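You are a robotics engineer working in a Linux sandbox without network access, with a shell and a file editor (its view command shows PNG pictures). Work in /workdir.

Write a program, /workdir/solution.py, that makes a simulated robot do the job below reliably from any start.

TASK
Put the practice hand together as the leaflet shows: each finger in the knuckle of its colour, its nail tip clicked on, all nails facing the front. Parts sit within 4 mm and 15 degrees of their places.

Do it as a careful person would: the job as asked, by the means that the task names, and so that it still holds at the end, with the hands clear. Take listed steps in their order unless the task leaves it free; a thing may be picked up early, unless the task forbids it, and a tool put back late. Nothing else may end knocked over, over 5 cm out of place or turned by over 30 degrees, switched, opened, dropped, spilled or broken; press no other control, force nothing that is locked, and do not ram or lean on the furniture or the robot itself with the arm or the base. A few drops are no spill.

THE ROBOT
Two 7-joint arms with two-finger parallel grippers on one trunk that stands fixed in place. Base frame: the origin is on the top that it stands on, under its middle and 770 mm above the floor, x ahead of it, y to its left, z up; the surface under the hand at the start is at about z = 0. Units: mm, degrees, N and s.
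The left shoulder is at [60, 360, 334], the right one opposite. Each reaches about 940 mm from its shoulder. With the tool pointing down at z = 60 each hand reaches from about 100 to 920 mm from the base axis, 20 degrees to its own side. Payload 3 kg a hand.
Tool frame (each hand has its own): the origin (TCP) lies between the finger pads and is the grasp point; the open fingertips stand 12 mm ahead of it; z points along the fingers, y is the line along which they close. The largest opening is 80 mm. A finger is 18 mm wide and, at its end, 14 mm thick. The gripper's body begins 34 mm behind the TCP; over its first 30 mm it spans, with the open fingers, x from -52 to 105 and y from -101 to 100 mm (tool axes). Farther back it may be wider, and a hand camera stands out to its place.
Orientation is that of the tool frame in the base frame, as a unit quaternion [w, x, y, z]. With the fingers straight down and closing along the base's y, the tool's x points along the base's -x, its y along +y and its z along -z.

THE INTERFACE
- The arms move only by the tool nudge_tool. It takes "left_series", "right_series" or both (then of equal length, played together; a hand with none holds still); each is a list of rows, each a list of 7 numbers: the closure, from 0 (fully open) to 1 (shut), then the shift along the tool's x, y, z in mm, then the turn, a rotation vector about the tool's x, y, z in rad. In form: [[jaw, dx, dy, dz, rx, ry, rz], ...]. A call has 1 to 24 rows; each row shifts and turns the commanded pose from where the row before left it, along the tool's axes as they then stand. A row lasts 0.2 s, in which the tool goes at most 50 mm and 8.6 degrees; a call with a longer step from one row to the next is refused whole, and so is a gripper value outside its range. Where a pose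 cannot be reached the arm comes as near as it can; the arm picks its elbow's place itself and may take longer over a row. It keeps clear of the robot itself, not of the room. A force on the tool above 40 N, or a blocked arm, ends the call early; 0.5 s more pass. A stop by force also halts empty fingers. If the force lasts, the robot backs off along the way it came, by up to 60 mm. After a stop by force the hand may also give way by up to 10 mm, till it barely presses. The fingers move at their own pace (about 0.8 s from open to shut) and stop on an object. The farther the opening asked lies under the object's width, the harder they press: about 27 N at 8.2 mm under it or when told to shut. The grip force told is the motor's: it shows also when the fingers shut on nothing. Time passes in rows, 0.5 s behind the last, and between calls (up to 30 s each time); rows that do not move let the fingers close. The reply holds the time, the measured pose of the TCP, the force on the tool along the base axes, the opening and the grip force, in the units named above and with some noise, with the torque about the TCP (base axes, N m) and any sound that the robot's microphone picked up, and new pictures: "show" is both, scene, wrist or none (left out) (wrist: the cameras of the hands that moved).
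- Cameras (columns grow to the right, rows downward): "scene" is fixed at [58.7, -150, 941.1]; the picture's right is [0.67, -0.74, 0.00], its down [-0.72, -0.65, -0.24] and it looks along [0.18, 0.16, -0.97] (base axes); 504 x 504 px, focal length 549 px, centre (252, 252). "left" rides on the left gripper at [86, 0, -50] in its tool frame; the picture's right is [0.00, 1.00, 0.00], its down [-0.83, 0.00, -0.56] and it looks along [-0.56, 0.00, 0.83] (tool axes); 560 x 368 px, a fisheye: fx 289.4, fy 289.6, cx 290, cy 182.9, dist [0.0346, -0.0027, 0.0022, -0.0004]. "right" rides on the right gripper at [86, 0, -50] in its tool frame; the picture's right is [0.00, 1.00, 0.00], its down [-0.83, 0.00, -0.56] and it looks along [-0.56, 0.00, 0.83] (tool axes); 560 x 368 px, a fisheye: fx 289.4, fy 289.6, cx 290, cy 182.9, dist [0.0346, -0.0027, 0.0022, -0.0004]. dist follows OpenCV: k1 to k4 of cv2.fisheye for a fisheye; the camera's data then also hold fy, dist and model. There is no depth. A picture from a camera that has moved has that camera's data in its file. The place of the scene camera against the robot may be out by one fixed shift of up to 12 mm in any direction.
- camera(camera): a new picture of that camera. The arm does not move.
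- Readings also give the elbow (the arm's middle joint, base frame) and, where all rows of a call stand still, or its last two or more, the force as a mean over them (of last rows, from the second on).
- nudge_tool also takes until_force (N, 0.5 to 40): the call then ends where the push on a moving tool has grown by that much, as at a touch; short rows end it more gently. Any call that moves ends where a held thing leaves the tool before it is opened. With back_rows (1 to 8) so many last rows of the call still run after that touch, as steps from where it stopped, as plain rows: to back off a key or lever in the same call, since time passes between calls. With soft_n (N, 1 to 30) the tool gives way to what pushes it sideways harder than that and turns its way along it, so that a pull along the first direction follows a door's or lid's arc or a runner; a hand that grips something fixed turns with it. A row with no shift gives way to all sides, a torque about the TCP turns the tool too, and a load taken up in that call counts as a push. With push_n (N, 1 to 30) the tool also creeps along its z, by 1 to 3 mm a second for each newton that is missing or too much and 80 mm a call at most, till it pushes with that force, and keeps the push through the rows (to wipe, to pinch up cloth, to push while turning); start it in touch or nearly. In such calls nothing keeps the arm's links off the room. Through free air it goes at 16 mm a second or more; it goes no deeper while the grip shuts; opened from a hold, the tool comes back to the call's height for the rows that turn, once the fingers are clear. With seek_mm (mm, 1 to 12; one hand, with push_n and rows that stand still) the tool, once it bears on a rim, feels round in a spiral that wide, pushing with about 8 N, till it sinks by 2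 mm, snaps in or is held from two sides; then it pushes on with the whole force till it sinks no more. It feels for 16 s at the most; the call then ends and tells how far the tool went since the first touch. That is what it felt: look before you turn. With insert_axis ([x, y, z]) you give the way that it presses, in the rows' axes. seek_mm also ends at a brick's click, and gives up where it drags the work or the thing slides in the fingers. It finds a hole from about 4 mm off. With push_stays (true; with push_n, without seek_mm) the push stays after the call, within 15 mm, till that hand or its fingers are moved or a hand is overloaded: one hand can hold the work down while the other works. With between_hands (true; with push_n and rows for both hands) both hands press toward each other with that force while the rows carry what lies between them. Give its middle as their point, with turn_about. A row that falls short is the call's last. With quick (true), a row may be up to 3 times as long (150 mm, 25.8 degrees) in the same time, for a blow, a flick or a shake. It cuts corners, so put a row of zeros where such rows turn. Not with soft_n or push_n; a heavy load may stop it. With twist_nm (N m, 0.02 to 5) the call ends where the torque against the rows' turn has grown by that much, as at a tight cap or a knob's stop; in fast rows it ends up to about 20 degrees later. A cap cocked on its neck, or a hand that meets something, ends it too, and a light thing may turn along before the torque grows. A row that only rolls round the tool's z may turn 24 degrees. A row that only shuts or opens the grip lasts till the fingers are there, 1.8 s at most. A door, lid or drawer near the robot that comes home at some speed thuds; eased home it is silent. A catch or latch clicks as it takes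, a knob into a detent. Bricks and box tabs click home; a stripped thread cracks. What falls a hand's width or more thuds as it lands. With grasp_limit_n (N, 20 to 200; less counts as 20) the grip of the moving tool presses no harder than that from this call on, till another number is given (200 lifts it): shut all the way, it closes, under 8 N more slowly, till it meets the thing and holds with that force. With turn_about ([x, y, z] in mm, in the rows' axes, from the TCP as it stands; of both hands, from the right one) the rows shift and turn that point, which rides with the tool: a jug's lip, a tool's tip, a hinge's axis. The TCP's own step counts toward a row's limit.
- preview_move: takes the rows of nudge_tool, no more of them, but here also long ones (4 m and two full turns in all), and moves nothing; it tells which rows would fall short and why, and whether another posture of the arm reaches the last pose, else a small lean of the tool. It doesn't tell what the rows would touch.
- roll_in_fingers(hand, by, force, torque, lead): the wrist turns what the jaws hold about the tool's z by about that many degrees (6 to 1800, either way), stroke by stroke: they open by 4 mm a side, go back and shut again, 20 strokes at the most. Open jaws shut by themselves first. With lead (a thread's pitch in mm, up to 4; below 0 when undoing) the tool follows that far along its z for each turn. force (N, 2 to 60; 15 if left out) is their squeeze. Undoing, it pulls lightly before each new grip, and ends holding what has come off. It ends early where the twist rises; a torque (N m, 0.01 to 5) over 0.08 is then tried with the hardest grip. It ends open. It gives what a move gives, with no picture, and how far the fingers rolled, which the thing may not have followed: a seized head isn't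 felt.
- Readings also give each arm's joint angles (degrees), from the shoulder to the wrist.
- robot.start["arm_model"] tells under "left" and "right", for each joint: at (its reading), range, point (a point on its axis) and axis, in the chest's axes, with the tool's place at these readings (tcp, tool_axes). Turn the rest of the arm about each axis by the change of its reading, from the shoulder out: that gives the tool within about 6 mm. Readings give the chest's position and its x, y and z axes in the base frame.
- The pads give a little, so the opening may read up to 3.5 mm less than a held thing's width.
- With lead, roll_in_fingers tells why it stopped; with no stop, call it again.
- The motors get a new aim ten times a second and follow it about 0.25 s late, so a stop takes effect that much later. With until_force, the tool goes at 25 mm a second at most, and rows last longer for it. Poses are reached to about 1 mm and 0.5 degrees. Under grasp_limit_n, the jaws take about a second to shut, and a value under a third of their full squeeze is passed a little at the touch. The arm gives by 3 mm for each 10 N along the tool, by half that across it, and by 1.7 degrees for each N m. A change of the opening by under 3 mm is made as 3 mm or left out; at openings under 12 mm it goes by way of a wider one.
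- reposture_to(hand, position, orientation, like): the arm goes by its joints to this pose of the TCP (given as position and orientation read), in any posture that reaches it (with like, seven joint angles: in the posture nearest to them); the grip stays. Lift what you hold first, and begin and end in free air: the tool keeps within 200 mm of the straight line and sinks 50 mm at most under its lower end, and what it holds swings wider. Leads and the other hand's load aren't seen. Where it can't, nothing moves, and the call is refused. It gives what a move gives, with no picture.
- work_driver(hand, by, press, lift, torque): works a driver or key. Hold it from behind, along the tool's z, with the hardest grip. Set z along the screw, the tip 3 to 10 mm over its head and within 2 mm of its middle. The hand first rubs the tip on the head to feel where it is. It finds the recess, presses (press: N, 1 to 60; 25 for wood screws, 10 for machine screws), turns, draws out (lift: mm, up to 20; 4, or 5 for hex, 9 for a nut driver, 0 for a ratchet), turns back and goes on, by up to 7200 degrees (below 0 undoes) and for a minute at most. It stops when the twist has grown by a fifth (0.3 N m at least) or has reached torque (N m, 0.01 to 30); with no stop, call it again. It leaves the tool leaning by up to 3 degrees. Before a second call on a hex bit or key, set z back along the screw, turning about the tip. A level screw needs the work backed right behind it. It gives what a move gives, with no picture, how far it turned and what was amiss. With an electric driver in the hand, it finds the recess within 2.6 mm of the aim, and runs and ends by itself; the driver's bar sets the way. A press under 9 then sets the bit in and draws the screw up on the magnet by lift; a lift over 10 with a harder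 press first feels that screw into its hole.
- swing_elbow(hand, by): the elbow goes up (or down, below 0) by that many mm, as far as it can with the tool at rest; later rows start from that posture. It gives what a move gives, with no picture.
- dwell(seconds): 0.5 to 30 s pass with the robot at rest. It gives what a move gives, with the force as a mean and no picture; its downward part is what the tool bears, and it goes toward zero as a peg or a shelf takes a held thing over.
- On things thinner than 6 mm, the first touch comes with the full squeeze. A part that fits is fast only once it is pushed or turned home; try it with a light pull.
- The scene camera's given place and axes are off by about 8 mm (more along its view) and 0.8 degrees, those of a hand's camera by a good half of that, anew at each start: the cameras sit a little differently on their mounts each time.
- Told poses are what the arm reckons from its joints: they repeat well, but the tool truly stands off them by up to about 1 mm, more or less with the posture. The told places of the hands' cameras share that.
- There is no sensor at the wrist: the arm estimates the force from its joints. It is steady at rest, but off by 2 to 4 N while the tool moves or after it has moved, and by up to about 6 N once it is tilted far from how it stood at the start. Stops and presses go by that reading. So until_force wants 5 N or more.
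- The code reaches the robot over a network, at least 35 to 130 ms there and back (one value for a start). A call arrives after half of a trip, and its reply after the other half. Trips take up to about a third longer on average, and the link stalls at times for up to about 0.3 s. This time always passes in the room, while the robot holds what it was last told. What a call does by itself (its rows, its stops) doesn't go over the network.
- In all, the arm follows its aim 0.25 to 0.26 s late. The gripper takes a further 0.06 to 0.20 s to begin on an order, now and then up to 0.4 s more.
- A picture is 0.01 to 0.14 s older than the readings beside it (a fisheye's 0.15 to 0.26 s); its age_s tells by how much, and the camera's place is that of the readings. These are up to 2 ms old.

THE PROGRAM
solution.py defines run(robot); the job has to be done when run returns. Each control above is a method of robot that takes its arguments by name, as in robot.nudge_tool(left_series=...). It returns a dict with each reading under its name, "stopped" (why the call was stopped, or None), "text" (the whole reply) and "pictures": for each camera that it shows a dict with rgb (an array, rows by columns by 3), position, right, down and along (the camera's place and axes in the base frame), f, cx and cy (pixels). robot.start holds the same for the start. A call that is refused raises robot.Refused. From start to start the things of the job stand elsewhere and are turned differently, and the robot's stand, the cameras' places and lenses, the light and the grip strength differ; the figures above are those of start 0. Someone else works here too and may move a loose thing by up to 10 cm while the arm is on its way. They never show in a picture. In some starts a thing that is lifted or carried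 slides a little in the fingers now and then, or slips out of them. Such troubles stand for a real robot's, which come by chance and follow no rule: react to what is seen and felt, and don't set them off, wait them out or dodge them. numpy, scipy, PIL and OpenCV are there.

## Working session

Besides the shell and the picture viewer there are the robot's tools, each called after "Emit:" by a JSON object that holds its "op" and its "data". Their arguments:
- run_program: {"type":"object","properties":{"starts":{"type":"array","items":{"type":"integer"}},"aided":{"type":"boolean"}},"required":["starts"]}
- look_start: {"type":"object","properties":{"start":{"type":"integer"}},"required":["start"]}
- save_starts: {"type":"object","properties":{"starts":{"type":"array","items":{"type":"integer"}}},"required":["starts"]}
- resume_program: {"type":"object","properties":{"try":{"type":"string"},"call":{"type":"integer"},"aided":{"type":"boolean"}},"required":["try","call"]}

Start 0 reads:
clock: 0.0
left_position: [578.2, 67.2, 293.2]
left_orientation: [0.0, 0.0, 1.0, 0.0]
left_force: [0.0, 0.0, 0.0]
left_ft_torque: [0.0, 0.0, 0.0]
left_opening: 80.0
left_finger_force: 0.1
left_joint angles: [26.0, 10.1, 3.7, 111.4, -0.8, 58.5, 30.0]
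left_elbow: [181.0, 294.9, 631.1]
right_position: [429.5, -312.4, 331.9]
right_orientation: [0.0, 0.0, 1.0, 0.0]
right_force: [0.0, 0.0, 0.0]
right_ft_torque: [0.0, 0.0, 0.0]
right_opening: 80.0
right_finger_force: 0.1
right_joint angles: [2.9, -31.3, 4.1, 149.3, 2.4, 62.0, 5.3]
right_elbow: [-33.8, -359.0, 646.9]
chest position: [0.1, -0.2, 334.0]
chest axes: [[1.0, 0.0, 0.0], [0.0, 1.0, 0.0], [0.0, 0.0, 1.0]]
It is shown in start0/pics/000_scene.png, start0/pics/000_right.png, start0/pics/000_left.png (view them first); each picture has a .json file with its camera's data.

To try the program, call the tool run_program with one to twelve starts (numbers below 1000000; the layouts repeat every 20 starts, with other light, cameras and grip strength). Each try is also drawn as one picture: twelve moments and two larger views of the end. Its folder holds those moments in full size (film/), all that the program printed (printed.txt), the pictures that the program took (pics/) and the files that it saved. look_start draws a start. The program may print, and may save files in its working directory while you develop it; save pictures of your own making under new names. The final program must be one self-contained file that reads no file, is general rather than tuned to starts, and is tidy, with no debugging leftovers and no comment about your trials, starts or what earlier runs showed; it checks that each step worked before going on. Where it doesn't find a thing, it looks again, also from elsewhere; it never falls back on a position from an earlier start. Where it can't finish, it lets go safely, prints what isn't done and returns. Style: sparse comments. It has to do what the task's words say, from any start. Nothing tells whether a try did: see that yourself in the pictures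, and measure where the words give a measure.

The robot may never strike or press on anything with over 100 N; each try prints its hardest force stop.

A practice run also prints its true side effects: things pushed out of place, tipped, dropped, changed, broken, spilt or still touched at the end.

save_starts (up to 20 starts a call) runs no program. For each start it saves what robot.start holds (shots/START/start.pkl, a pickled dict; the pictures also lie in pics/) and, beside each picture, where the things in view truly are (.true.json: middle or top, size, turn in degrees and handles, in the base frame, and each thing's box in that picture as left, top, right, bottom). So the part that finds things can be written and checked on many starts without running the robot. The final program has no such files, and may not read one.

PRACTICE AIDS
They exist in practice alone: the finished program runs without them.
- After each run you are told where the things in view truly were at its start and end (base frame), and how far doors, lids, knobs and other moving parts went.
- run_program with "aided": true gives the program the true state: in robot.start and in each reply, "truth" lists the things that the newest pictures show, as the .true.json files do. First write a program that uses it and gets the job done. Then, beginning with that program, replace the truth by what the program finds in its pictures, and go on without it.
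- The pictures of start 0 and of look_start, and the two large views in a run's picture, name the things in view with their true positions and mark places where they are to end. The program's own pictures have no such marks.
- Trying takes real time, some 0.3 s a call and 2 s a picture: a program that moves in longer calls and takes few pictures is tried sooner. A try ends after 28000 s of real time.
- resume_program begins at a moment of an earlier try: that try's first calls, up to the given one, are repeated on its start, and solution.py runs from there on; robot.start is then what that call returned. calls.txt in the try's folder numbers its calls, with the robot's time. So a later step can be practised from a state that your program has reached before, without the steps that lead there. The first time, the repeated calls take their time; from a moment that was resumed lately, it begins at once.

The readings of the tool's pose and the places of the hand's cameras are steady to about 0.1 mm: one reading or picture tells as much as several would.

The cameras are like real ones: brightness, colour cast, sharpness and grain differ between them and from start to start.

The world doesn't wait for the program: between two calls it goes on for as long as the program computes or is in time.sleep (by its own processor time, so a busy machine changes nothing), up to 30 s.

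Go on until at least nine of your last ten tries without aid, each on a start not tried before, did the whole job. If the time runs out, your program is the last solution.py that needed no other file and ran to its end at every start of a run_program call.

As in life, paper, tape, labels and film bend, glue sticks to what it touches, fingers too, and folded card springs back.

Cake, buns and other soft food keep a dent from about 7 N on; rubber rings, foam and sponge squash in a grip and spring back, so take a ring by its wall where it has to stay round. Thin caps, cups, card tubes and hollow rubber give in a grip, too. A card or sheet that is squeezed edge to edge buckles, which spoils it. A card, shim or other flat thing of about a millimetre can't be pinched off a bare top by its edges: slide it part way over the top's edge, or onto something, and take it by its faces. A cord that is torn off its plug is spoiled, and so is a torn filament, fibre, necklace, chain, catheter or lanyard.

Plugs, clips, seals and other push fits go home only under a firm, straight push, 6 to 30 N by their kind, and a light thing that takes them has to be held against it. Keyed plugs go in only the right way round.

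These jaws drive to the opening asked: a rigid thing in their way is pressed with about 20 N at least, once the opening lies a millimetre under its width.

```bash
cd /workdir; ls -laR . | head -50; cat start0/pics/*.json; nproc; free -g; python3 -c "import cv2, numpy, scipy, sys; print(cv2.__version__, numpy.__version__, scipy.__version__, sys.version)"; pip list 2>/dev/null
```

```text
.:
total 16
drwxr-xr-x  4 agent agent 4096 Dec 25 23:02 .
drwxr-xr-x 22 root  root  4096 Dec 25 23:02 ..
drwxr-xr-x  2 agent agent 4096 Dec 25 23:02 pics
drwxr-xr-x  3 agent agent 4096 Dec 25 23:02 start0

./pics:
total 8
drwxr-xr-x 2 agent agent 4096 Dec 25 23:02 .
drwxr-xr-x 4 agent agent 4096 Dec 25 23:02 ..

./start0:
total 12
drwxr-xr-x 3 agent agent 4096 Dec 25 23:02 .
drwxr-xr-x 4 agent agent 4096 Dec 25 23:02 ..
drwxr-xr-x 2 agent agent 4096 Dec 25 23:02 pics

./start0/pics:
total 1004
drwxr-xr-x 2 agent agent   4096 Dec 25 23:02 .
drwxr-xr-x 3 agent agent   4096 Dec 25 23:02 ..
-rw-r--r-- 1 agent agent    269 Jan  1  1970 000_left.json
-rw-r--r-- 1 agent agent 336269 Jan  1  1970 000_left.png
-rw-r--r-- 1 agent agent    266 Jan  1  1970 000_right.json
-rw-r--r-- 1 agent agent 270761 Jan  1  1970 000_right.png
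-rw-r--r-- 1 agent agent    192 Jan  1  1970 000_scene.json
-rw-r--r-- 1 agent agent 390108 Jan  1  1970 000_scene.png
{"position": [490.0, 67.9, 344.0], "right": [-0.0012, 1.0, -0.0003], "down": [0.8278, 0.0011, 0.5611], "along": [0.5611, 0.0005, -0.8278], "f": 289.4, "cx": 290.0, "cy": 182.9, "fy": 289.6, "dist": [0.0346, -0.0027, 0.0022, -0.0004], "model": "fisheye", "age_s": 0.239}{"position": [343.4, -311.9, 383.8], "right": [-0.001, 1.0, -0.0007], "down": [0.8276, 0.0012, 0.5615], "along": [0.5615, 0.0, -0.8276], "f": 289.4, "cx": 290.0, "cy": 182.9, "fy": 289.6, "dist": [0.0346, -0.0027, 0.0022, -0.0004], "model": "fisheye", "age_s": 0.23}{"position": [58.7, -150.0, 941.1], "right": [0.667, -0.745, 0.0], "down": [-0.7241, -0.6483, -0.2354], "along": [0.1754, 0.157, -0.9719], "f": 549.0, "cx": 252.0, "cy": 252.0, "age_s": 0.128}2
               total        used        free      shared  buff/cache   available
Mem:               3           0           3           0           0           3
Swap:              0           0           0
4.12.0 2.3.5 1.16.1 3.13.15 (main, Aug  5 2026, 12:25:43) [GCC 15.3.0]
```

View /workdir/start0/pics/000_scene.png

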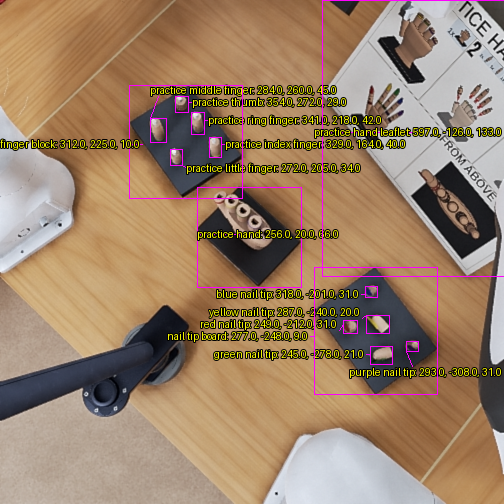

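View /workdir/start0/pics/000_right.png

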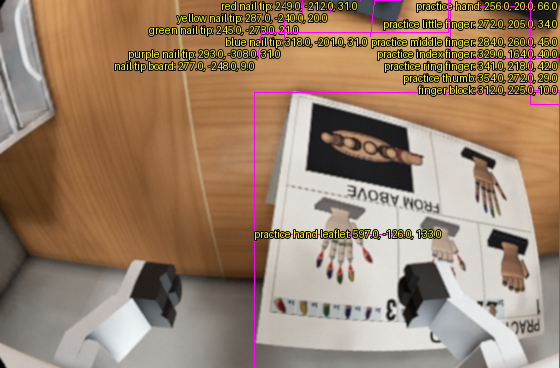

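View /workdir/start0/pics/000_left.png

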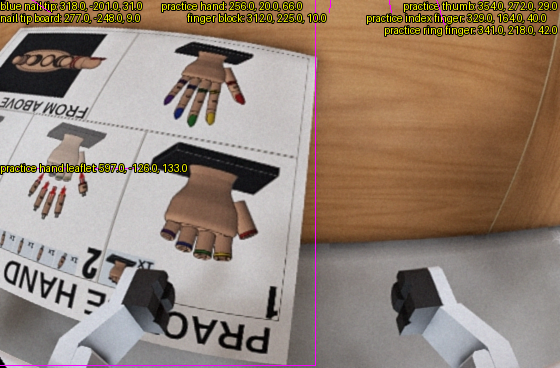

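Emit:
{"op": "save_starts", "data": {"starts": [0,1,2,3,4,5,6,7,8,9,10,11,12,13,14,15,16,17,18,19]}}

```text
shots/0: start.pkl, pics/000_scene.true.json, pics/000_right.true.json, pics/000_left.true.json
shots/1: start.pkl, pics/000_scene.true.json, pics/000_right.true.json, pics/000_left.true.json
shots/2: start.pkl, pics/000_scene.true.json, pics/000_right.true.json, pics/000_left.true.json
shots/3: start.pkl, pics/000_scene.true.json, pics/000_right.true.json, pics/000_left.true.json
shots/4: start.pkl, pics/000_scene.true.json, pics/000_right.true.json, pics/000_left.true.json
shots/5: start.pkl, pics/000_scene.true.json, pics/000_right.true.json, pics/000_left.true.json
shots/6: start.pkl, pics/000_scene.true.json, pics/000_right.true.json, pics/000_left.true.json
shots/7: start.pkl, pics/000_scene.true.json, pics/000_right.true.json, pics/000_left.true.json
shots/8: start.pkl, pics/000_scene.true.json, pics/000_right.true.json, pics/000_left.true.json
shots/9: start.pkl, pics/000_scene.true.json, pics/000_right.true.json, pics/000_left.true.json
shots/10: start.pkl, pics/000_scene.true.json, pics/000_right.true.json, pics/000_left.true.json
shots/11: start.pkl, pics/000_scene.true.json, pics/000_right.true.json, pics/000_left.true.json
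shots/12: start.pkl, pics/000_scene.true.json, pics/000_right.true.json, pics/000_left.true.json
shots/13: start.pkl, pics/000_scene.true.json, pics/000_right.true.json, pics/000_left.true.json
shots/14: start.pkl, pics/000_scene.true.json, pics/000_right.true.json, pics/000_left.true.json
shots/15: start.pkl, pics/000_scene.true.json, pics/000_right.true.json, pics/000_left.true.json
shots/16: start.pkl, pics/000_scene.true.json, pics/000_right.true.json, pics/000_left.true.json
shots/17: start.pkl, pics/000_scene.true.json, pics/000_right.true.json, pics/000_left.true.json
shots/18: start.pkl, pics/000_scene.true.json, pics/000_right.true.json, pics/000_left.true.json
shots/19: start.pkl, pics/000_scene.true.json, pics/000_right.true.json, pics/000_left.true.json
```

```bash
cd /workdir; ls -R shots/0; cat shots/0/pics/000_scene.true.json; echo; python3 -c "
import pickle, pprint
d=pickle.load(open('shots/0/start.pkl','rb'))
for k,v in d.items():
    if k=='pictures':
        for c,p in v.items():
            print(c,{a:(b.shape if hasattr(b,'shape') else b) for a,b in p.items()})
    else: print(k, v)
"
```

```text
shots/0:
pics
start.pkl

shots/0/pics:
000_left.json
000_left.png
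000_left.true.json
000_right.json
000_right.png
000_right.true.json
000_scene.json
000_scene.png
000_scene.true.json
{"time_s": 0.0, "things": [{"name": "practice hand", "centre": [256.0, 20.0, 66.0], "size": [150.0, 110.0, 131.0], "yaw": -91.0, "tilt": 0, "foot_top_z": [0.0, 131.0], "box": [197, 187, 301, 287]}, {"name": "practice thumb", "centre": [354.0, 272.0, 29.0], "size": [21.0, 21.0, 48.0], "yaw": -91.0, "tilt": 0, "foot_top_z": [6.0, 53.0], "box": [175, 96, 188, 112]}, {"name": "practice index finger", "centre": [329.0, 164.0, 40.0], "size": [19.0, 19.0, 70.0], "yaw": -123.0, "tilt": 0, "foot_top_z": [6.0, 75.0], "box": [209, 137, 221, 157]}, {"name": "practice middle finger", "centre": [284.0, 260.0, 45.0], "size": [19.0, 19.0, 80.0], "yaw": -95.0, "tilt": 0, "foot_top_z": [6.0, 85.0], "box": [150, 118, 166, 142]}, {"name": "practice ring finger", "centre": [341.0, 218.0, 42.0], "size": [19.0, 19.0, 74.0], "yaw": -78.0, "tilt": 0, "foot_top_z": [6.0, 79.0], "box": [191, 112, 204, 134]}, {"name": "practice little finger", "centre": [272.0, 205.0, 34.0], "size": [17.0, 17.0, 57.0], "yaw": -113.0, "tilt": 0, "foot_top_z": [6.0, 63.0], "box": [170, 149, 182, 165]}, {"name": "red nail tip", "centre": [249.0, -212.0, 31.0], "size": [19.0, 20.0, 38.0], "yaw": -118.0, "tilt": 0, "foot_top_z": [12.0, 50.0], "box": [343, 320, 357, 333]}, {"name": "yellow nail tip", "centre": [287.0, -240.0, 20.0], "size": [17.0, 18.0, 38.0], "yaw": 167.0, "tilt": 91, "foot_top_z": [10.0, 31.0], "box": [366, 315, 389, 333]}, {"name": "green nail tip", "centre": [245.0, -278.0, 21.0], "size": [18.0, 18.0, 38.0], "yaw": -127.0, "tilt": 91, "foot_top_z": [10.0, 32.0], "box": [370, 346, 392, 364]}, {"name": "blue nail tip", "centre": [318.0, -201.0, 31.0], "size": [17.0, 18.0, 38.0], "yaw": -111.0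, "tilt": 0, "foot_top_z": [12.0, 50.0], "box": [365, 286, 377, 297]}, {"name": "purple nail tip", "centre": [293.0, -308.0, 31.0], "size": [16.0, 16.0, 38.0], "yaw": -89.0, "tilt": 0, "foot_top_z": [12.0, 50.0], "box": [406, 341, 418, 351]}, {"name": "practice hand leaflet", "centre": [597.0, -126.0, 133.0], "size": [420.0, 193.0, 265.0], "yaw": -103.0, "tilt": 0, "foot_top_z": [0.0, 265.0], "box": [322, 0, 504, 276]}, {"name": "nail tip board", "centre": [277.0, -248.0, 9.0], "size": [170.0, 130.0, 17.0], "yaw": -103.0, "tilt": 0, "foot_top_z": [0.0, 17.0], "box": [314, 267, 437, 394]}, {"name": "finger block", "centre": [312.0, 225.0, 10.0], "size": [170.0, 130.0, 20.0], "yaw": -103.0, "tilt": 0, "foot_top_z": [0.0, 20.0], "box": [129, 85, 242, 198]}]}
stopped None
text clock: 0.0
left_position: [578.2, 67.2, 293.2]
left_orientation: [0.0, 0.0, 1.0, 0.0]
left_force: [0.0, 0.0, 0.0]
left_ft_torque: [0.0, 0.0, 0.0]
left_opening: 80.0
left_finger_force: 0.1
left_joint angles: [26.0, 10.1, 3.7, 111.4, -0.8, 58.5, 30.0]
left_elbow: [181.0, 294.9, 631.1]
right_position: [429.5, -312.4, 331.9]
right_orientation: [0.0, 0.0, 1.0, 0.0]
right_force: [0.0, 0.0, 0.0]
right_ft_torque: [0.0, 0.0, 0.0]
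right_opening: 80.0
right_finger_force: 0.1
right_joint angles: [2.9, -31.3, 4.1, 149.3, 2.4, 62.0, 5.3]
right_elbow: [-33.8, -359.0, 646.9]
chest position: [0.1, -0.2, 334.0]
chest axes: [[1.0, 0.0, 0.0], [0.0, 1.0, 0.0], [0.0, 0.0, 1.0]]
clock 0.0
left_position [578.2, 67.2, 293.2]
left_orientation [0.0, 0.0, 1.0, 0.0]
left_force [0.0, 0.0, 0.0]
left_ft_torque [0.0, 0.0, 0.0]
left_opening 80.0
left_finger_force 0.1
left_joint angles [26.0, 10.1, 3.7, 111.4, -0.8, 58.5, 30.0]
left_elbow [181.0, 294.9, 631.1]
right_position [429.5, -312.4, 331.9]
right_orientation [0.0, 0.0, 1.0, 0.0]
right_force [0.0, 0.0, 0.0]
right_ft_torque [0.0, 0.0, 0.0]
right_opening 80.0
right_finger_force 0.1
right_joint angles [2.9, -31.3, 4.1, 149.3, 2.4, 62.0, 5.3]
right_elbow [-33.8, -359.0, 646.9]
chest position [0.1, -0.2, 334.0]
chest axes [[1.0, 0.0, 0.0], [0.0, 1.0, 0.0], [0.0, 0.0, 1.0]]
scene {'position': (3,), 'right': (3,), 'down': (3,), 'along': (3,), 'f': 549.0, 'cx': 252.0, 'cy': 252.0, 'age_s': 0.128, 'rgb': (504, 504, 3)}
right {'position': (3,), 'right': (3,), 'down': (3,), 'along': (3,), 'f': 289.4, 'cx': 290.0, 'cy': 182.9, 'fy': 289.6, 'dist': (4,), 'model': 'fisheye', 'age_s': 0.23, 'rgb': (368, 560, 3)}
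left {'position': (3,), 'right': (3,), 'down': (3,), 'along': (3,), 'f': 289.4, 'cx': 290.0, 'cy': 182.9, 'fy': 289.6, 'dist': (4,), 'model': 'fisheye', 'age_s': 0.239, 'rgb': (368, 560, 3)}
arm_model {'left': {'at': [25.99, 10.15, 3.66, 111.4, -0.76, 58.51, 30.01], 'range': [[-164.0, 164.0], [-99.0, 99.0], [-164.0, 164.0], [6.0, 174.0], [-164.0, 164.0], [-33.0, 179.0], [-209.0, 119.0]], 'point': [[60.0, 360.0, 0.0], [60.0, 360.0, 0.0], [110.1, 335.6, 311.1], [180.6, 295.4, 296.6], [502.0, 111.1, 166.1], [502.0, 111.1, 166.1], [578.2, 67.2, 59.1]], 'axis': [[0.0, 0.0, -1.0], [0.4382, 0.8989, 0.0], [-0.1584, 0.0772, -0.9844], [0.4938, 0.8695, -0.0112], [-0.7383, 0.426, 0.5228], [0.4998, 0.8662, 0.0], [0.0004, -0.0002, 1.0]], 'slides': [False, False, False, False, False, False, False], 'tcp': [578.1, 67.2, -40.9], 'tool_axes': [[-1.0, -0.0004, 0.0004], [-0.0004, 1.0, 0.0002], [-0.0004, 0.0002, -1.0]]}, 'right': {'at': [2.95, -31.28, 4.08, 149.26, 2.41, 61.98, 5.29], 'range': [[-164.0, 164.0], [-99.0, 99.0], [-164.0, 164.0], [6.0, 174.0], [-164.0, 164.0], [-33.0, 179.0], [-209.0, 119.0]], 'point': [[60.0, -360.0, 0.0], [60.0, -360.0, 0.0], [-103.9, -368.4, 270.1], [-33.9, -359.0, 312.8], [341.8, -320.6, 205.2], [341.8, -320.6, 205.2], [429.5, -312.4, 98.2]], 'axis': [[0.0, 0.0, 1.0], [-0.0514, 0.9987, 0.0], [-0.5185, -0.0267, 0.8546], [-0.1121, 0.993, -0.037], [0.879, 0.0817, -0.4699], [-0.0925, 0.9957, 0.0002], [-0.0001, 0.0001, -1.0]], 'slides': [False, False, False, False, False, False, False], 'tcp': [429.5, -312.4, -1.8], 'tool_axes': [[-1.0, -0.0002, 0.0001], [-0.0002, 1.0, 0.0001], [-0.0001, 0.0001, -1.0]]}}
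```

```bash
cd /workdir; mkdir -p v; python3 -c "
from PIL import Image
for g in range(3):
    W=Image.new('RGB',(504*4,504*2))
    for i in range(8):
        s=g*8+i
        if s<20: W.paste(Image.open(f'shots/{s}/pics/000_scene.png'),((i%4)*504,(i//4)*504))
    W.save(f'v/scenes{g}.png')
"
```

```text
(no output)
```

View /workdir/v/scenes0.png

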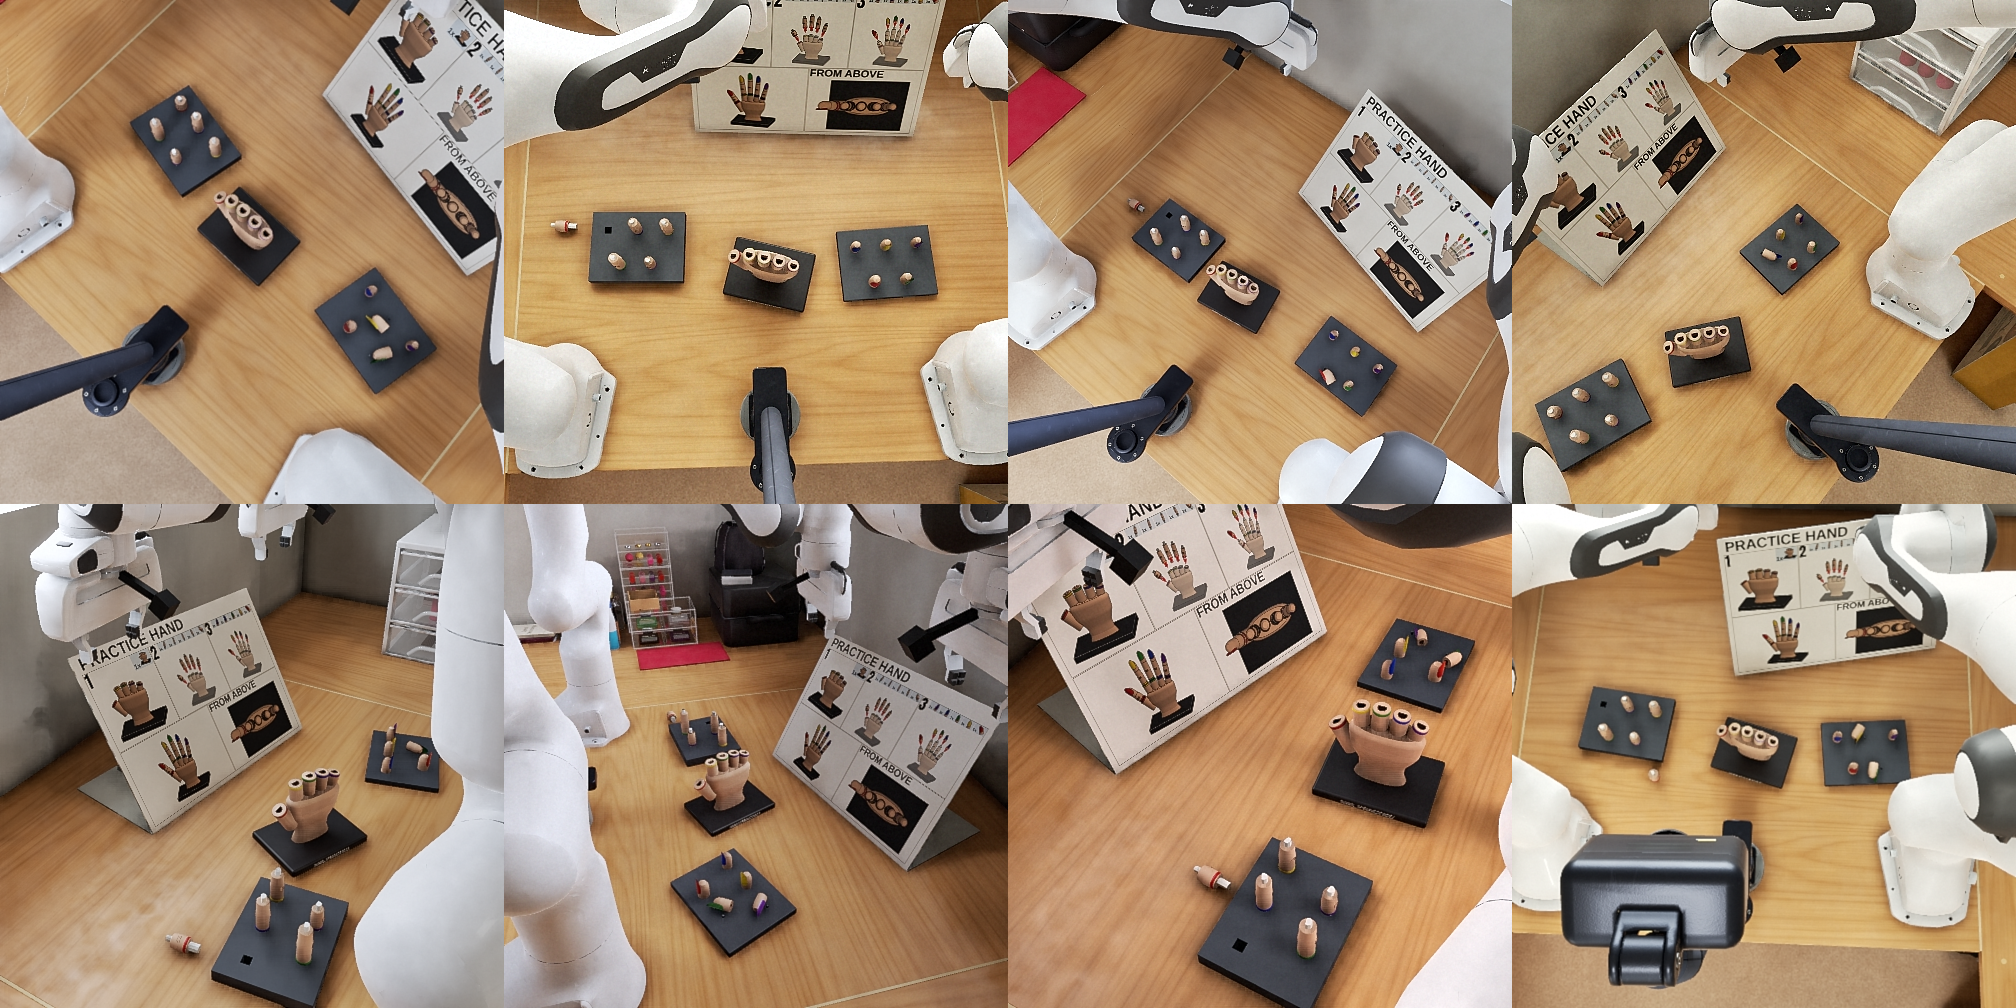

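```bash
cd /workdir; python3 -c "
import json,pickle
for s in range(20):
    T={}
    for c in ['scene','left','right']:
        for t in json.load(open(f'shots/{s}/pics/000_{c}.true.json'))['things']: T[t['name']]=t
    d=pickle.load(open(f'shots/{s}/start.pkl','rb'))
    print('--',s,'L',d['left_position'],'R',d['right_position'],'cam',d['pictures']['scene']['position'], d['chest position'])
    o=[]
    for n,t in T.items():
        n=n.replace('practice ','').replace(' nail tip','').replace(' finger','')
        o.append('%s %d,%d,%d y%d%s'%(n,*t['centre'],t['yaw'],' T%d'%t['tilt'] if t['tilt'] else ''))
    print('; '.join(o))
"
```

```text
-- 0 L [578.2, 67.2, 293.2] R [429.5, -312.4, 331.9] cam [  58.7 -150.   941.1] [0.1, -0.2, 334.0]
hand 256,20,66 y-91; thumb 354,272,29 y-91; index 329,164,40 y-123; middle 284,260,45 y-95; ring 341,218,42 y-78; little 272,205,34 y-113; red 249,-212,31 y-118; yellow 287,-240,20 y167 T91; green 245,-278,21 y-127 T91; blue 318,-201,31 y-111; purple 293,-308,31 y-89; hand leaflet 597,-126,133 y-103; nail tip board 277,-248,9 y-103; finger block 312,225,10 y-103
-- 1 L [517.3, 92.1, 324.6] R [469.6, -352.9, 277.9] cam [  31.5   24.9 1042.7] [0.0, -0.2, 334.1]
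hand 244,-8,66 y-105; thumb 346,368,10 y-1 T89; index 329,174,40 y-112; middle 267,259,45 y-84; ring 331,229,42 y-67; little 265,203,34 y-102; red 222,-195,31 y-102; yellow 288,-220,31 y-77; green 225,-251,31 y-65; blue 286,-165,31 y-95; purple 291,-275,31 y-73; hand leaflet 614,-90,133 y-93; nail tip board 259,-221,9 y-87; finger block 301,230,10 y-92
-- 2 L [601.6, 217.9, 327.1] R [521.3, -385.8, 325.1] cam [  26.3 -187.7 1022.9] [-0.0, -0.1, 333.8]
hand 274,33,66 y-82; thumb 300,366,10 y-178 T89; index 325,171,40 y-110; middle 260,254,45 y-82; ring 325,226,42 y-65; little 260,198,34 y-100; red 251,-215,21 y150 T91; yellow 324,-235,31 y-81; green 259,-262,31 y-69; blue 325,-180,31 y-99; purple 323,-290,31 y-77; hand leaflet 598,-145,133 y-107; nail tip board 294,-234,9 y-91; finger block 295,226,10 y-90
-- 3 L [547.0, 117.5, 294.1] R [455.7, -322.8, 348.2] cam [  6.5 149.3 995.1] [-0.1, -0.1, 333.9]
hand 243,23,66 y-126; thumb 364,286,29 y-96; index 329,182,40 y-128; middle 293,281,45 y-100; ring 346,234,42 y-83; little 276,228,34 y-118; red 236,-219,31 y-110; yellow 298,-253,31 y-85; green 231,-275,31 y-73; blue 280,-206,20 y-79 T91; purple 293,-308,31 y-81; hand leaflet 615,-128,133 y-83; finger block 318,243,10 y-108; nail tip board 269,-251,9 y-95
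-- 4 L [604.5, 129.1, 319.9] R [570.8, -285.7, 355.1] cam [ 64.8 699.2 643.3] [0.1, 0.1, 333.9]
hand 335,29,66 y-117; thumb 392,302,10 y-83 T89; index 317,182,40 y-103; middle 243,256,45 y-75; ring 311,236,42 y-58; little 250,200,34 y-93; red 228,-239,31 y-91; yellow 298,-250,31 y-66; green 253,-283,21 y-106 T91; blue 284,-197,31 y-84; purple 311,-304,31 y-62; hand leaflet 616,-79,133 y-100
-- 5 L [537.9, 116.6, 311.1] R [562.9, -340.6, 379.2] cam [ 196.8 -792.2  629.8] [-0.2, -0.1, 334.0]
hand 315,-30,66 y22; thumb 239,356,10 y6 T89; index 340,175,40 y-102; middle 263,248,45 y-74; ring 332,229,42 y-57; little 272,192,34 y-92; red 230,-245,31 y-81; yellow 301,-244,31 y-56; green 252,-276,21 y-129 T91; blue 279,-194,31 y-74; purple 308,-294,20 y151 T92; hand leaflet 602,-42,133 y-72; finger block 302,225,10 y-81
-- 6 L [565.9, 156.9, 296.7] R [481.2, -285.6, 278.6] cam [122.2 569.9 696.6] [0.0, -0.1, 334.0]
hand 260,-5,66 y-175; thumb 380,227,10 y-89 T89; index 305,180,40 y-111; middle 242,264,45 y-83; ring 306,235,42 y-66; little 241,208,34 y-101; red 255,-217,31 y-105; yellow 320,-246,31 y-80; green 240,-265,21 y-32 T91; blue 320,-191,31 y-98; purple 303,-296,20 y19 T91; hand leaflet 601,-87,133 y-108; nail tip board 290,-246,9 y-90; finger block 276,235,10 y-91
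-- 7 L [544.0, 149.2, 279.0] R [475.0, -277.4, 294.3] cam [-158.3  -50.  1319.5] [0.1, -0.0, 334.0]
hand 230,-21,66 y-105; thumb 170,171,24 y26; index 301,177,40 y-117; middle 247,268,45 y-89; ring 308,232,42 y-72; little 240,213,34 y-107; red 201,-216,31 y-100; yellow 271,-222,20 y-126 T91; green 193,-254,21 y-102 T91; blue 263,-184,31 y-93; purple 272,-294,31 y-71; hand leaflet 527,-162,133 y-79; nail tip board 238,-242,9 y-85; finger block 278,236,10 y-97
-- 8 L [479.8, 73.3, 377.4] R [457.7, -357.9, 299.1] cam [ 134.7 -725.5  631.9] [-0.0, 0.1, 334.1]
hand 271,-33,66 y-93; thumb 212,362,10 y180 T89; index 341,171,40 y-105; middle 269,249,45 y-77; ring 336,226,42 y-60; little 274,193,34 y-95; red 228,-207,21 y-153 T91; yellow 301,-235,31 y-86; green 234,-257,31 y-74; blue 301,-196,20 y20 T91; purple 282,-280,20 y-28 T91; hand leaflet 621,-55,133 y-89; nail tip board 272,-232,9 y-96; finger block 307,224,10 y-85; hair roller 350,-754,133 y-180
-- 9 L [680.9, 126.0, 287.9] R [538.4, -322.6, 309.2] cam [ -44.3  -42.9 1320.8] [-0.0, -0.1, 334.0]
hand 298,-32,66 y-77; thumb 300,321,24 y-90; index 344,165,40 y-114; middle 284,252,45 y-86; ring 347,219,42 y-69; little 280,196,34 y-104; red 235,-195,21 y98 T91; yellow 313,-248,31 y-86; green 246,-269,31 y-74; blue 319,-193,31 y-104; purple 308,-302,31 y-82; hand leaflet 644,-112,133 y-103; nail tip board 284,-245,9 y-96
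-- 10 L [611.9, 110.0, 323.8] R [554.4, -357.6, 296.3] cam [ 103.2 -179.3 1025.5] [-0.1, 0.1, 334.0]
hand 321,0,66 y-36; thumb 370,234,24 y-131; index 281,186,40 y-120; middle 232,279,45 y-92; ring 291,240,42 y-75; little 222,224,34 y-110; red 245,-201,31 y-112; yellow 307,-236,31 y-87; green 239,-257,31 y-75; blue 293,-182,20 y-31 T91; purple 300,-291,31 y-83; hand leaflet 637,-162,133 y-79; nail tip board 277,-233,9 y-97
-- 11 L [610.6, 160.9, 338.8] R [481.6, -296.2, 330.7] cam [ -87.6   96.7 1292.3] [-0.0, -0.1, 334.1]
hand 282,3,66 y-135; thumb 367,146,24 y-51; index 299,186,40 y-109; middle 232,267,45 y-81; ring 297,241,42 y-64; little 233,211,34 y-99; red 232,-188,21 y-17 T91; yellow 310,-214,31 y-85; green 243,-237,31 y-73; blue 315,-160,31 y-103; purple 306,-269,31 y-81; hand leaflet 576,-169,133 y-101; nail tip board 281,-212,9 y-95
-- 12 L [589.0, 107.6, 307.3] R [482.9, -349.9, 359.9] cam [-93.5   7.7 868.2] [-0.1, 0.0, 333.9]
hand 244,12,66 y-161; thumb 313,376,10 y-5 T89; index 325,171,40 y-110; middle 260,254,45 y-82; ring 325,226,42 y-65; red 249,-212,31 y-107; yellow 313,-242,31 y-82; green 236,-252,21 y6 T90; blue 315,-187,31 y-100; purple 312,-297,31 y-78; hand leaflet 570,-171,133 y-82; nail tip board 284,-241,9 y-92; finger block 295,226,10 y-90
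-- 13 L [665.1, 114.0, 275.6] R [477.5, -330.4, 300.3] cam [108.2 127.1 984.4] [0.0, 0.1, 334.1]
hand 285,-8,66 y-132; thumb 369,236,24 y37; index 279,187,40 y-122; middle 232,281,45 y-94; ring 290,241,42 y-77; little 220,226,34 y-112; red 244,-206,31 y-99; yellow 311,-228,31 y-74; green 249,-262,31 y-62; blue 306,-173,31 y-92; purple 317,-282,31 y-70; hand leaflet 603,-128,133 y-98; nail tip board 282,-230,9 y-84
-- 14 L [645.7, 196.5, 330.6] R [486.8, -310.0, 285.3] cam [  69.5 -141.2 1019. ] [-0.2, -0.1, 334.1]
hand 271,-7,66 y-37; thumb 354,296,29 y-73; index 362,186,40 y-105; middle 291,264,45 y-77; ring 358,241,42 y-60; little 295,208,34 y-95; red 221,-181,21 y-49 T91; yellow 305,-216,31 y-85; green 238,-238,31 y-73; blue 310,-161,31 y-103; purple 283,-263,20 y-49 T91; hand leaflet 639,-92,133 y-79; nail tip board 276,-213,9 y-95
-- 15 L [592.1, 146.7, 273.7] R [575.4, -317.8, 321.7] cam [192.8 730.3 622.6] [0.1, 0.1, 334.0]
hand 266,-24,66 y-101; thumb 319,289,29 y-84; index 309,179,40 y-116; middle 252,268,45 y-88; ring 314,234,42 y-71; little 246,213,34 y-106; red 241,-198,21 y-123 T91; yellow 314,-240,31 y-73; green 253,-276,31 y-61; blue 288,-122,8 y90 T91; purple 338,-302,20 y41 T90; hand leaflet 620,-84,133 y-103; finger block 284,237,10 y-96; nail tip board 285,-244,9 y-83
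-- 16 L [603.9, 94.4, 313.0] R [536.8, -419.7, 278.6] cam [-93.2 245.5 889.7] [-0.1, 0.2, 333.9]
hand 300,-34,66 y-78; thumb 331,261,29 y-90; index 308,153,40 y-122; middle 262,248,45 y-94; ring 320,207,42 y-77; little 250,193,34 y-112; red 238,-201,31 y-103; yellow 302,-240,20 y98 T91; green 241,-285,21 y-98 T91; blue 302,-172,31 y-96; purple 306,-282,31 y-74; hand leaflet 579,-136,133 y-72; hair roller 300,-754,133 y-180; nail tip board 274,-228,9 y-88
-- 17 L [659.1, 103.8, 294.5] R [542.3, -332.4, 304.0] cam [ 128.2 -174.1 1037.8] [-0.1, -0.1, 334.0]
hand 277,11,66 y-77; thumb 172,297,10 y-98 T89; index 327,167,40 y-109; middle 260,249,45 y-81; ring 325,222,42 y-64; little 261,193,34 y-99; red 223,-211,21 y160 T91; yellow 294,-235,20 y110 T91; green 239,-273,31 y-72; blue 310,-195,31 y-102; purple 302,-305,31 y-80; hand leaflet 650,-88,133 y-82; nail tip board 276,-248,9 y-94
-- 18 L [659.2, 148.0, 303.4] R [448.1, -256.1, 371.8] cam [ 43.4 -13.3 985.6] [0.0, 0.1, 334.2]
hand 264,-2,66 y-79; thumb 358,277,29 y-75; index 363,168,40 y-107; middle 294,248,45 y-79; ring 360,222,42 y-62; little 296,192,34 y-97; red 230,-197,31 y-110; yellow 292,-231,31 y-85; green 226,-237,21 y-101 T91; blue 297,-176,31 y-103; purple 286,-286,31 y-81; hand leaflet 592,-80,133 y-96; nail tip board 262,-228,9 y-95; finger block 330,221,10 y-87
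-- 19 L [617.6, 130.3, 290.4] R [502.1, -299.8, 283.4] cam [ 37.1 142.5 934. ] [0.1, -0.2, 334.0]
hand 307,-30,66 y-108; thumb 200,182,10 y87 T89; index 327,180,40 y-112; middle 265,265,45 y-84; ring 329,235,42 y-67; little 263,209,34 y-102; red 253,-200,31 y-106; yellow 318,-229,31 y-81; green 252,-256,31 y-69; blue 329,-186,20 y-49 T91; purple 331,-268,20 y-78 T91; hand leaflet 607,-130,133 y-100; nail tip board 288,-229,9 y-91; finger block 299,236,10 y-92
```

View /workdir/v/scenes1.png

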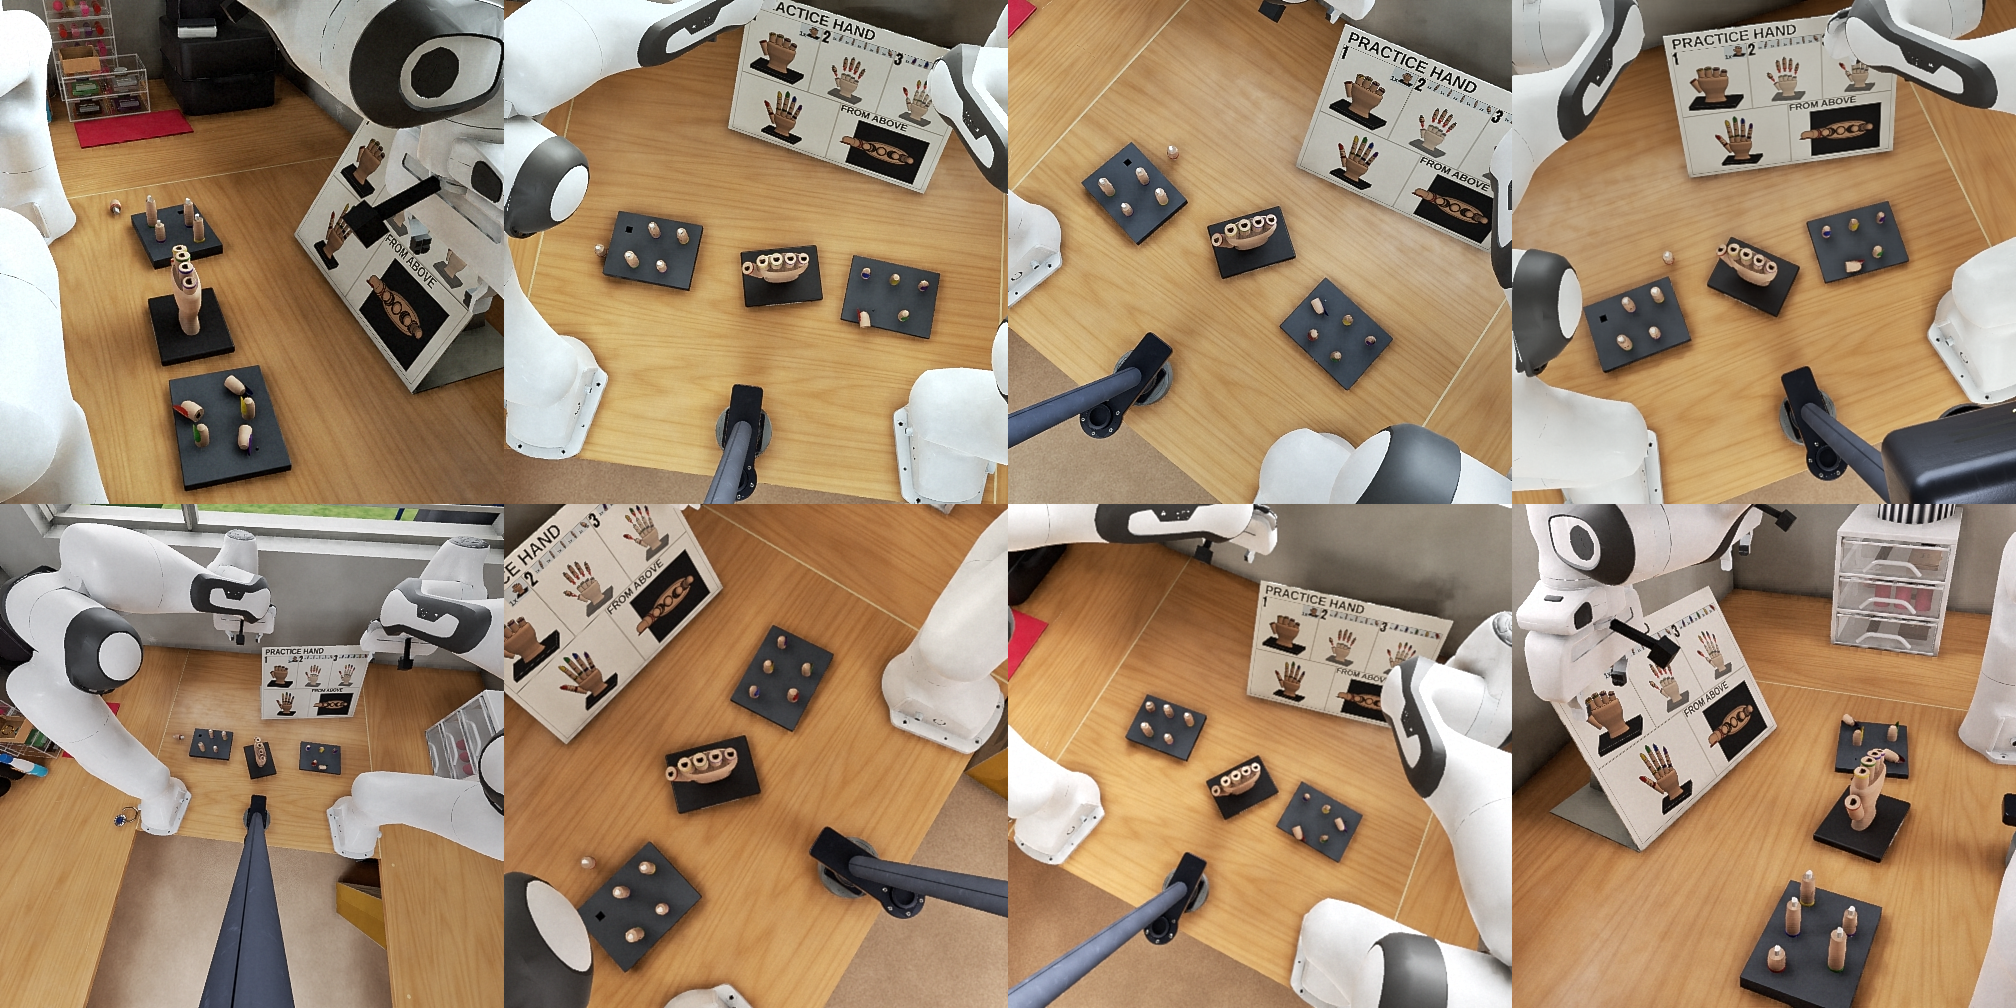

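View /workdir/v/scenes2.png

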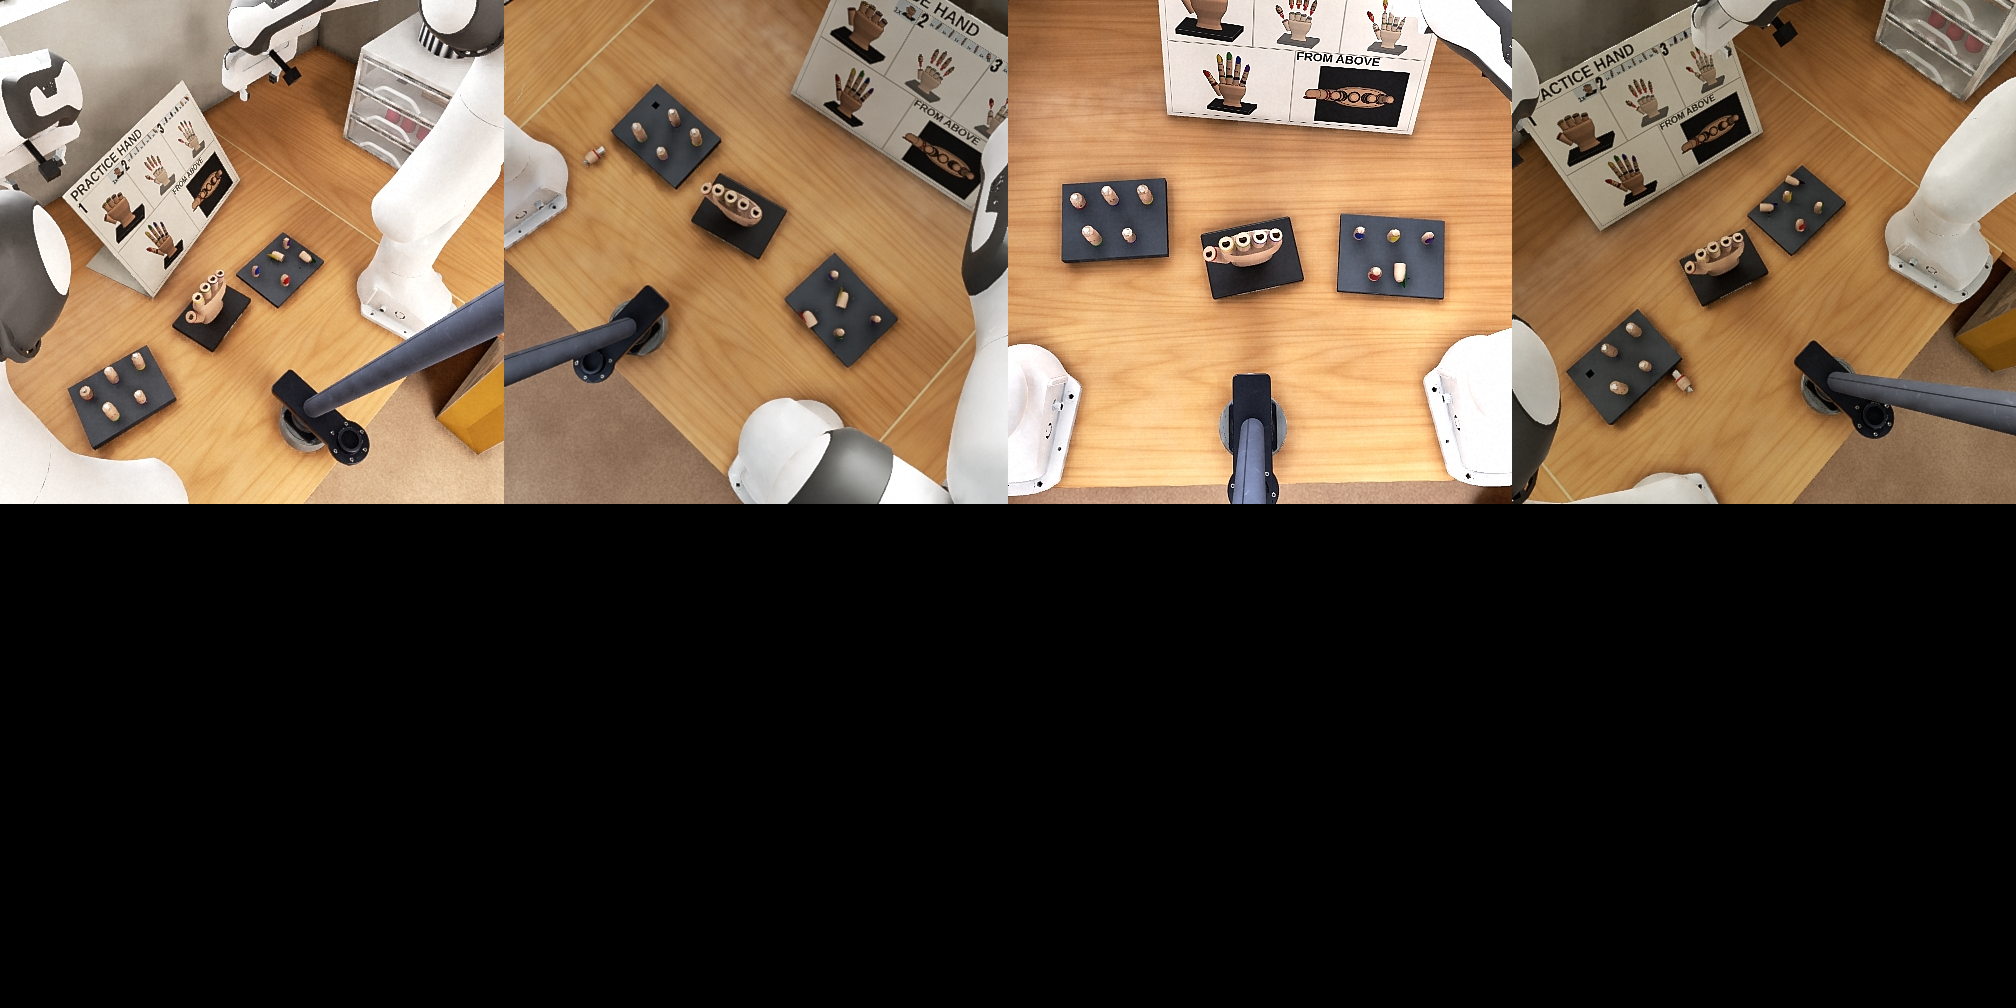

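Emit:
{"op": "look_start", "data": {"start": 6}}

```text
clock: 0.0
left_position: [565.9, 156.9, 296.7]
left_orientation: [0.0, 0.0, 1.0, 0.0]
left_force: [0.0, 0.0, 0.0]
left_ft_torque: [0.0, 0.0, 0.0]
left_opening: 80.0
left_finger_force: 0.0
left_joint angles: [17.1, 1.7, 4.9, 121.9, -0.2, 56.4, 22.0]
left_elbow: [144.8, 326.0, 648.2]
right_position: [481.2, -285.6, 278.6]
right_orientation: [0.0, 0.0, 1.0, 0.0]
right_force: [0.0, 0.0, 0.0]
right_ft_torque: [0.0, 0.0, 0.0]
right_opening: 80.0
right_finger_force: 0.0
right_joint angles: [4.4, -16.8, 5.6, 145.2, 2.1, 51.5, 8.4]
right_elbow: [47.0, -353.0, 660.1]
chest position: [0.0, -0.1, 334.0]
chest axes: [[1.0, -0.0002, 0.0], [0.0002, 1.0, 0.0], [0.0, 0.0, 1.0]]
pictures: runs/002_start6/pics/000_scene.png, runs/002_start6/pics/000_right.png, runs/002_start6/pics/000_left.png
```

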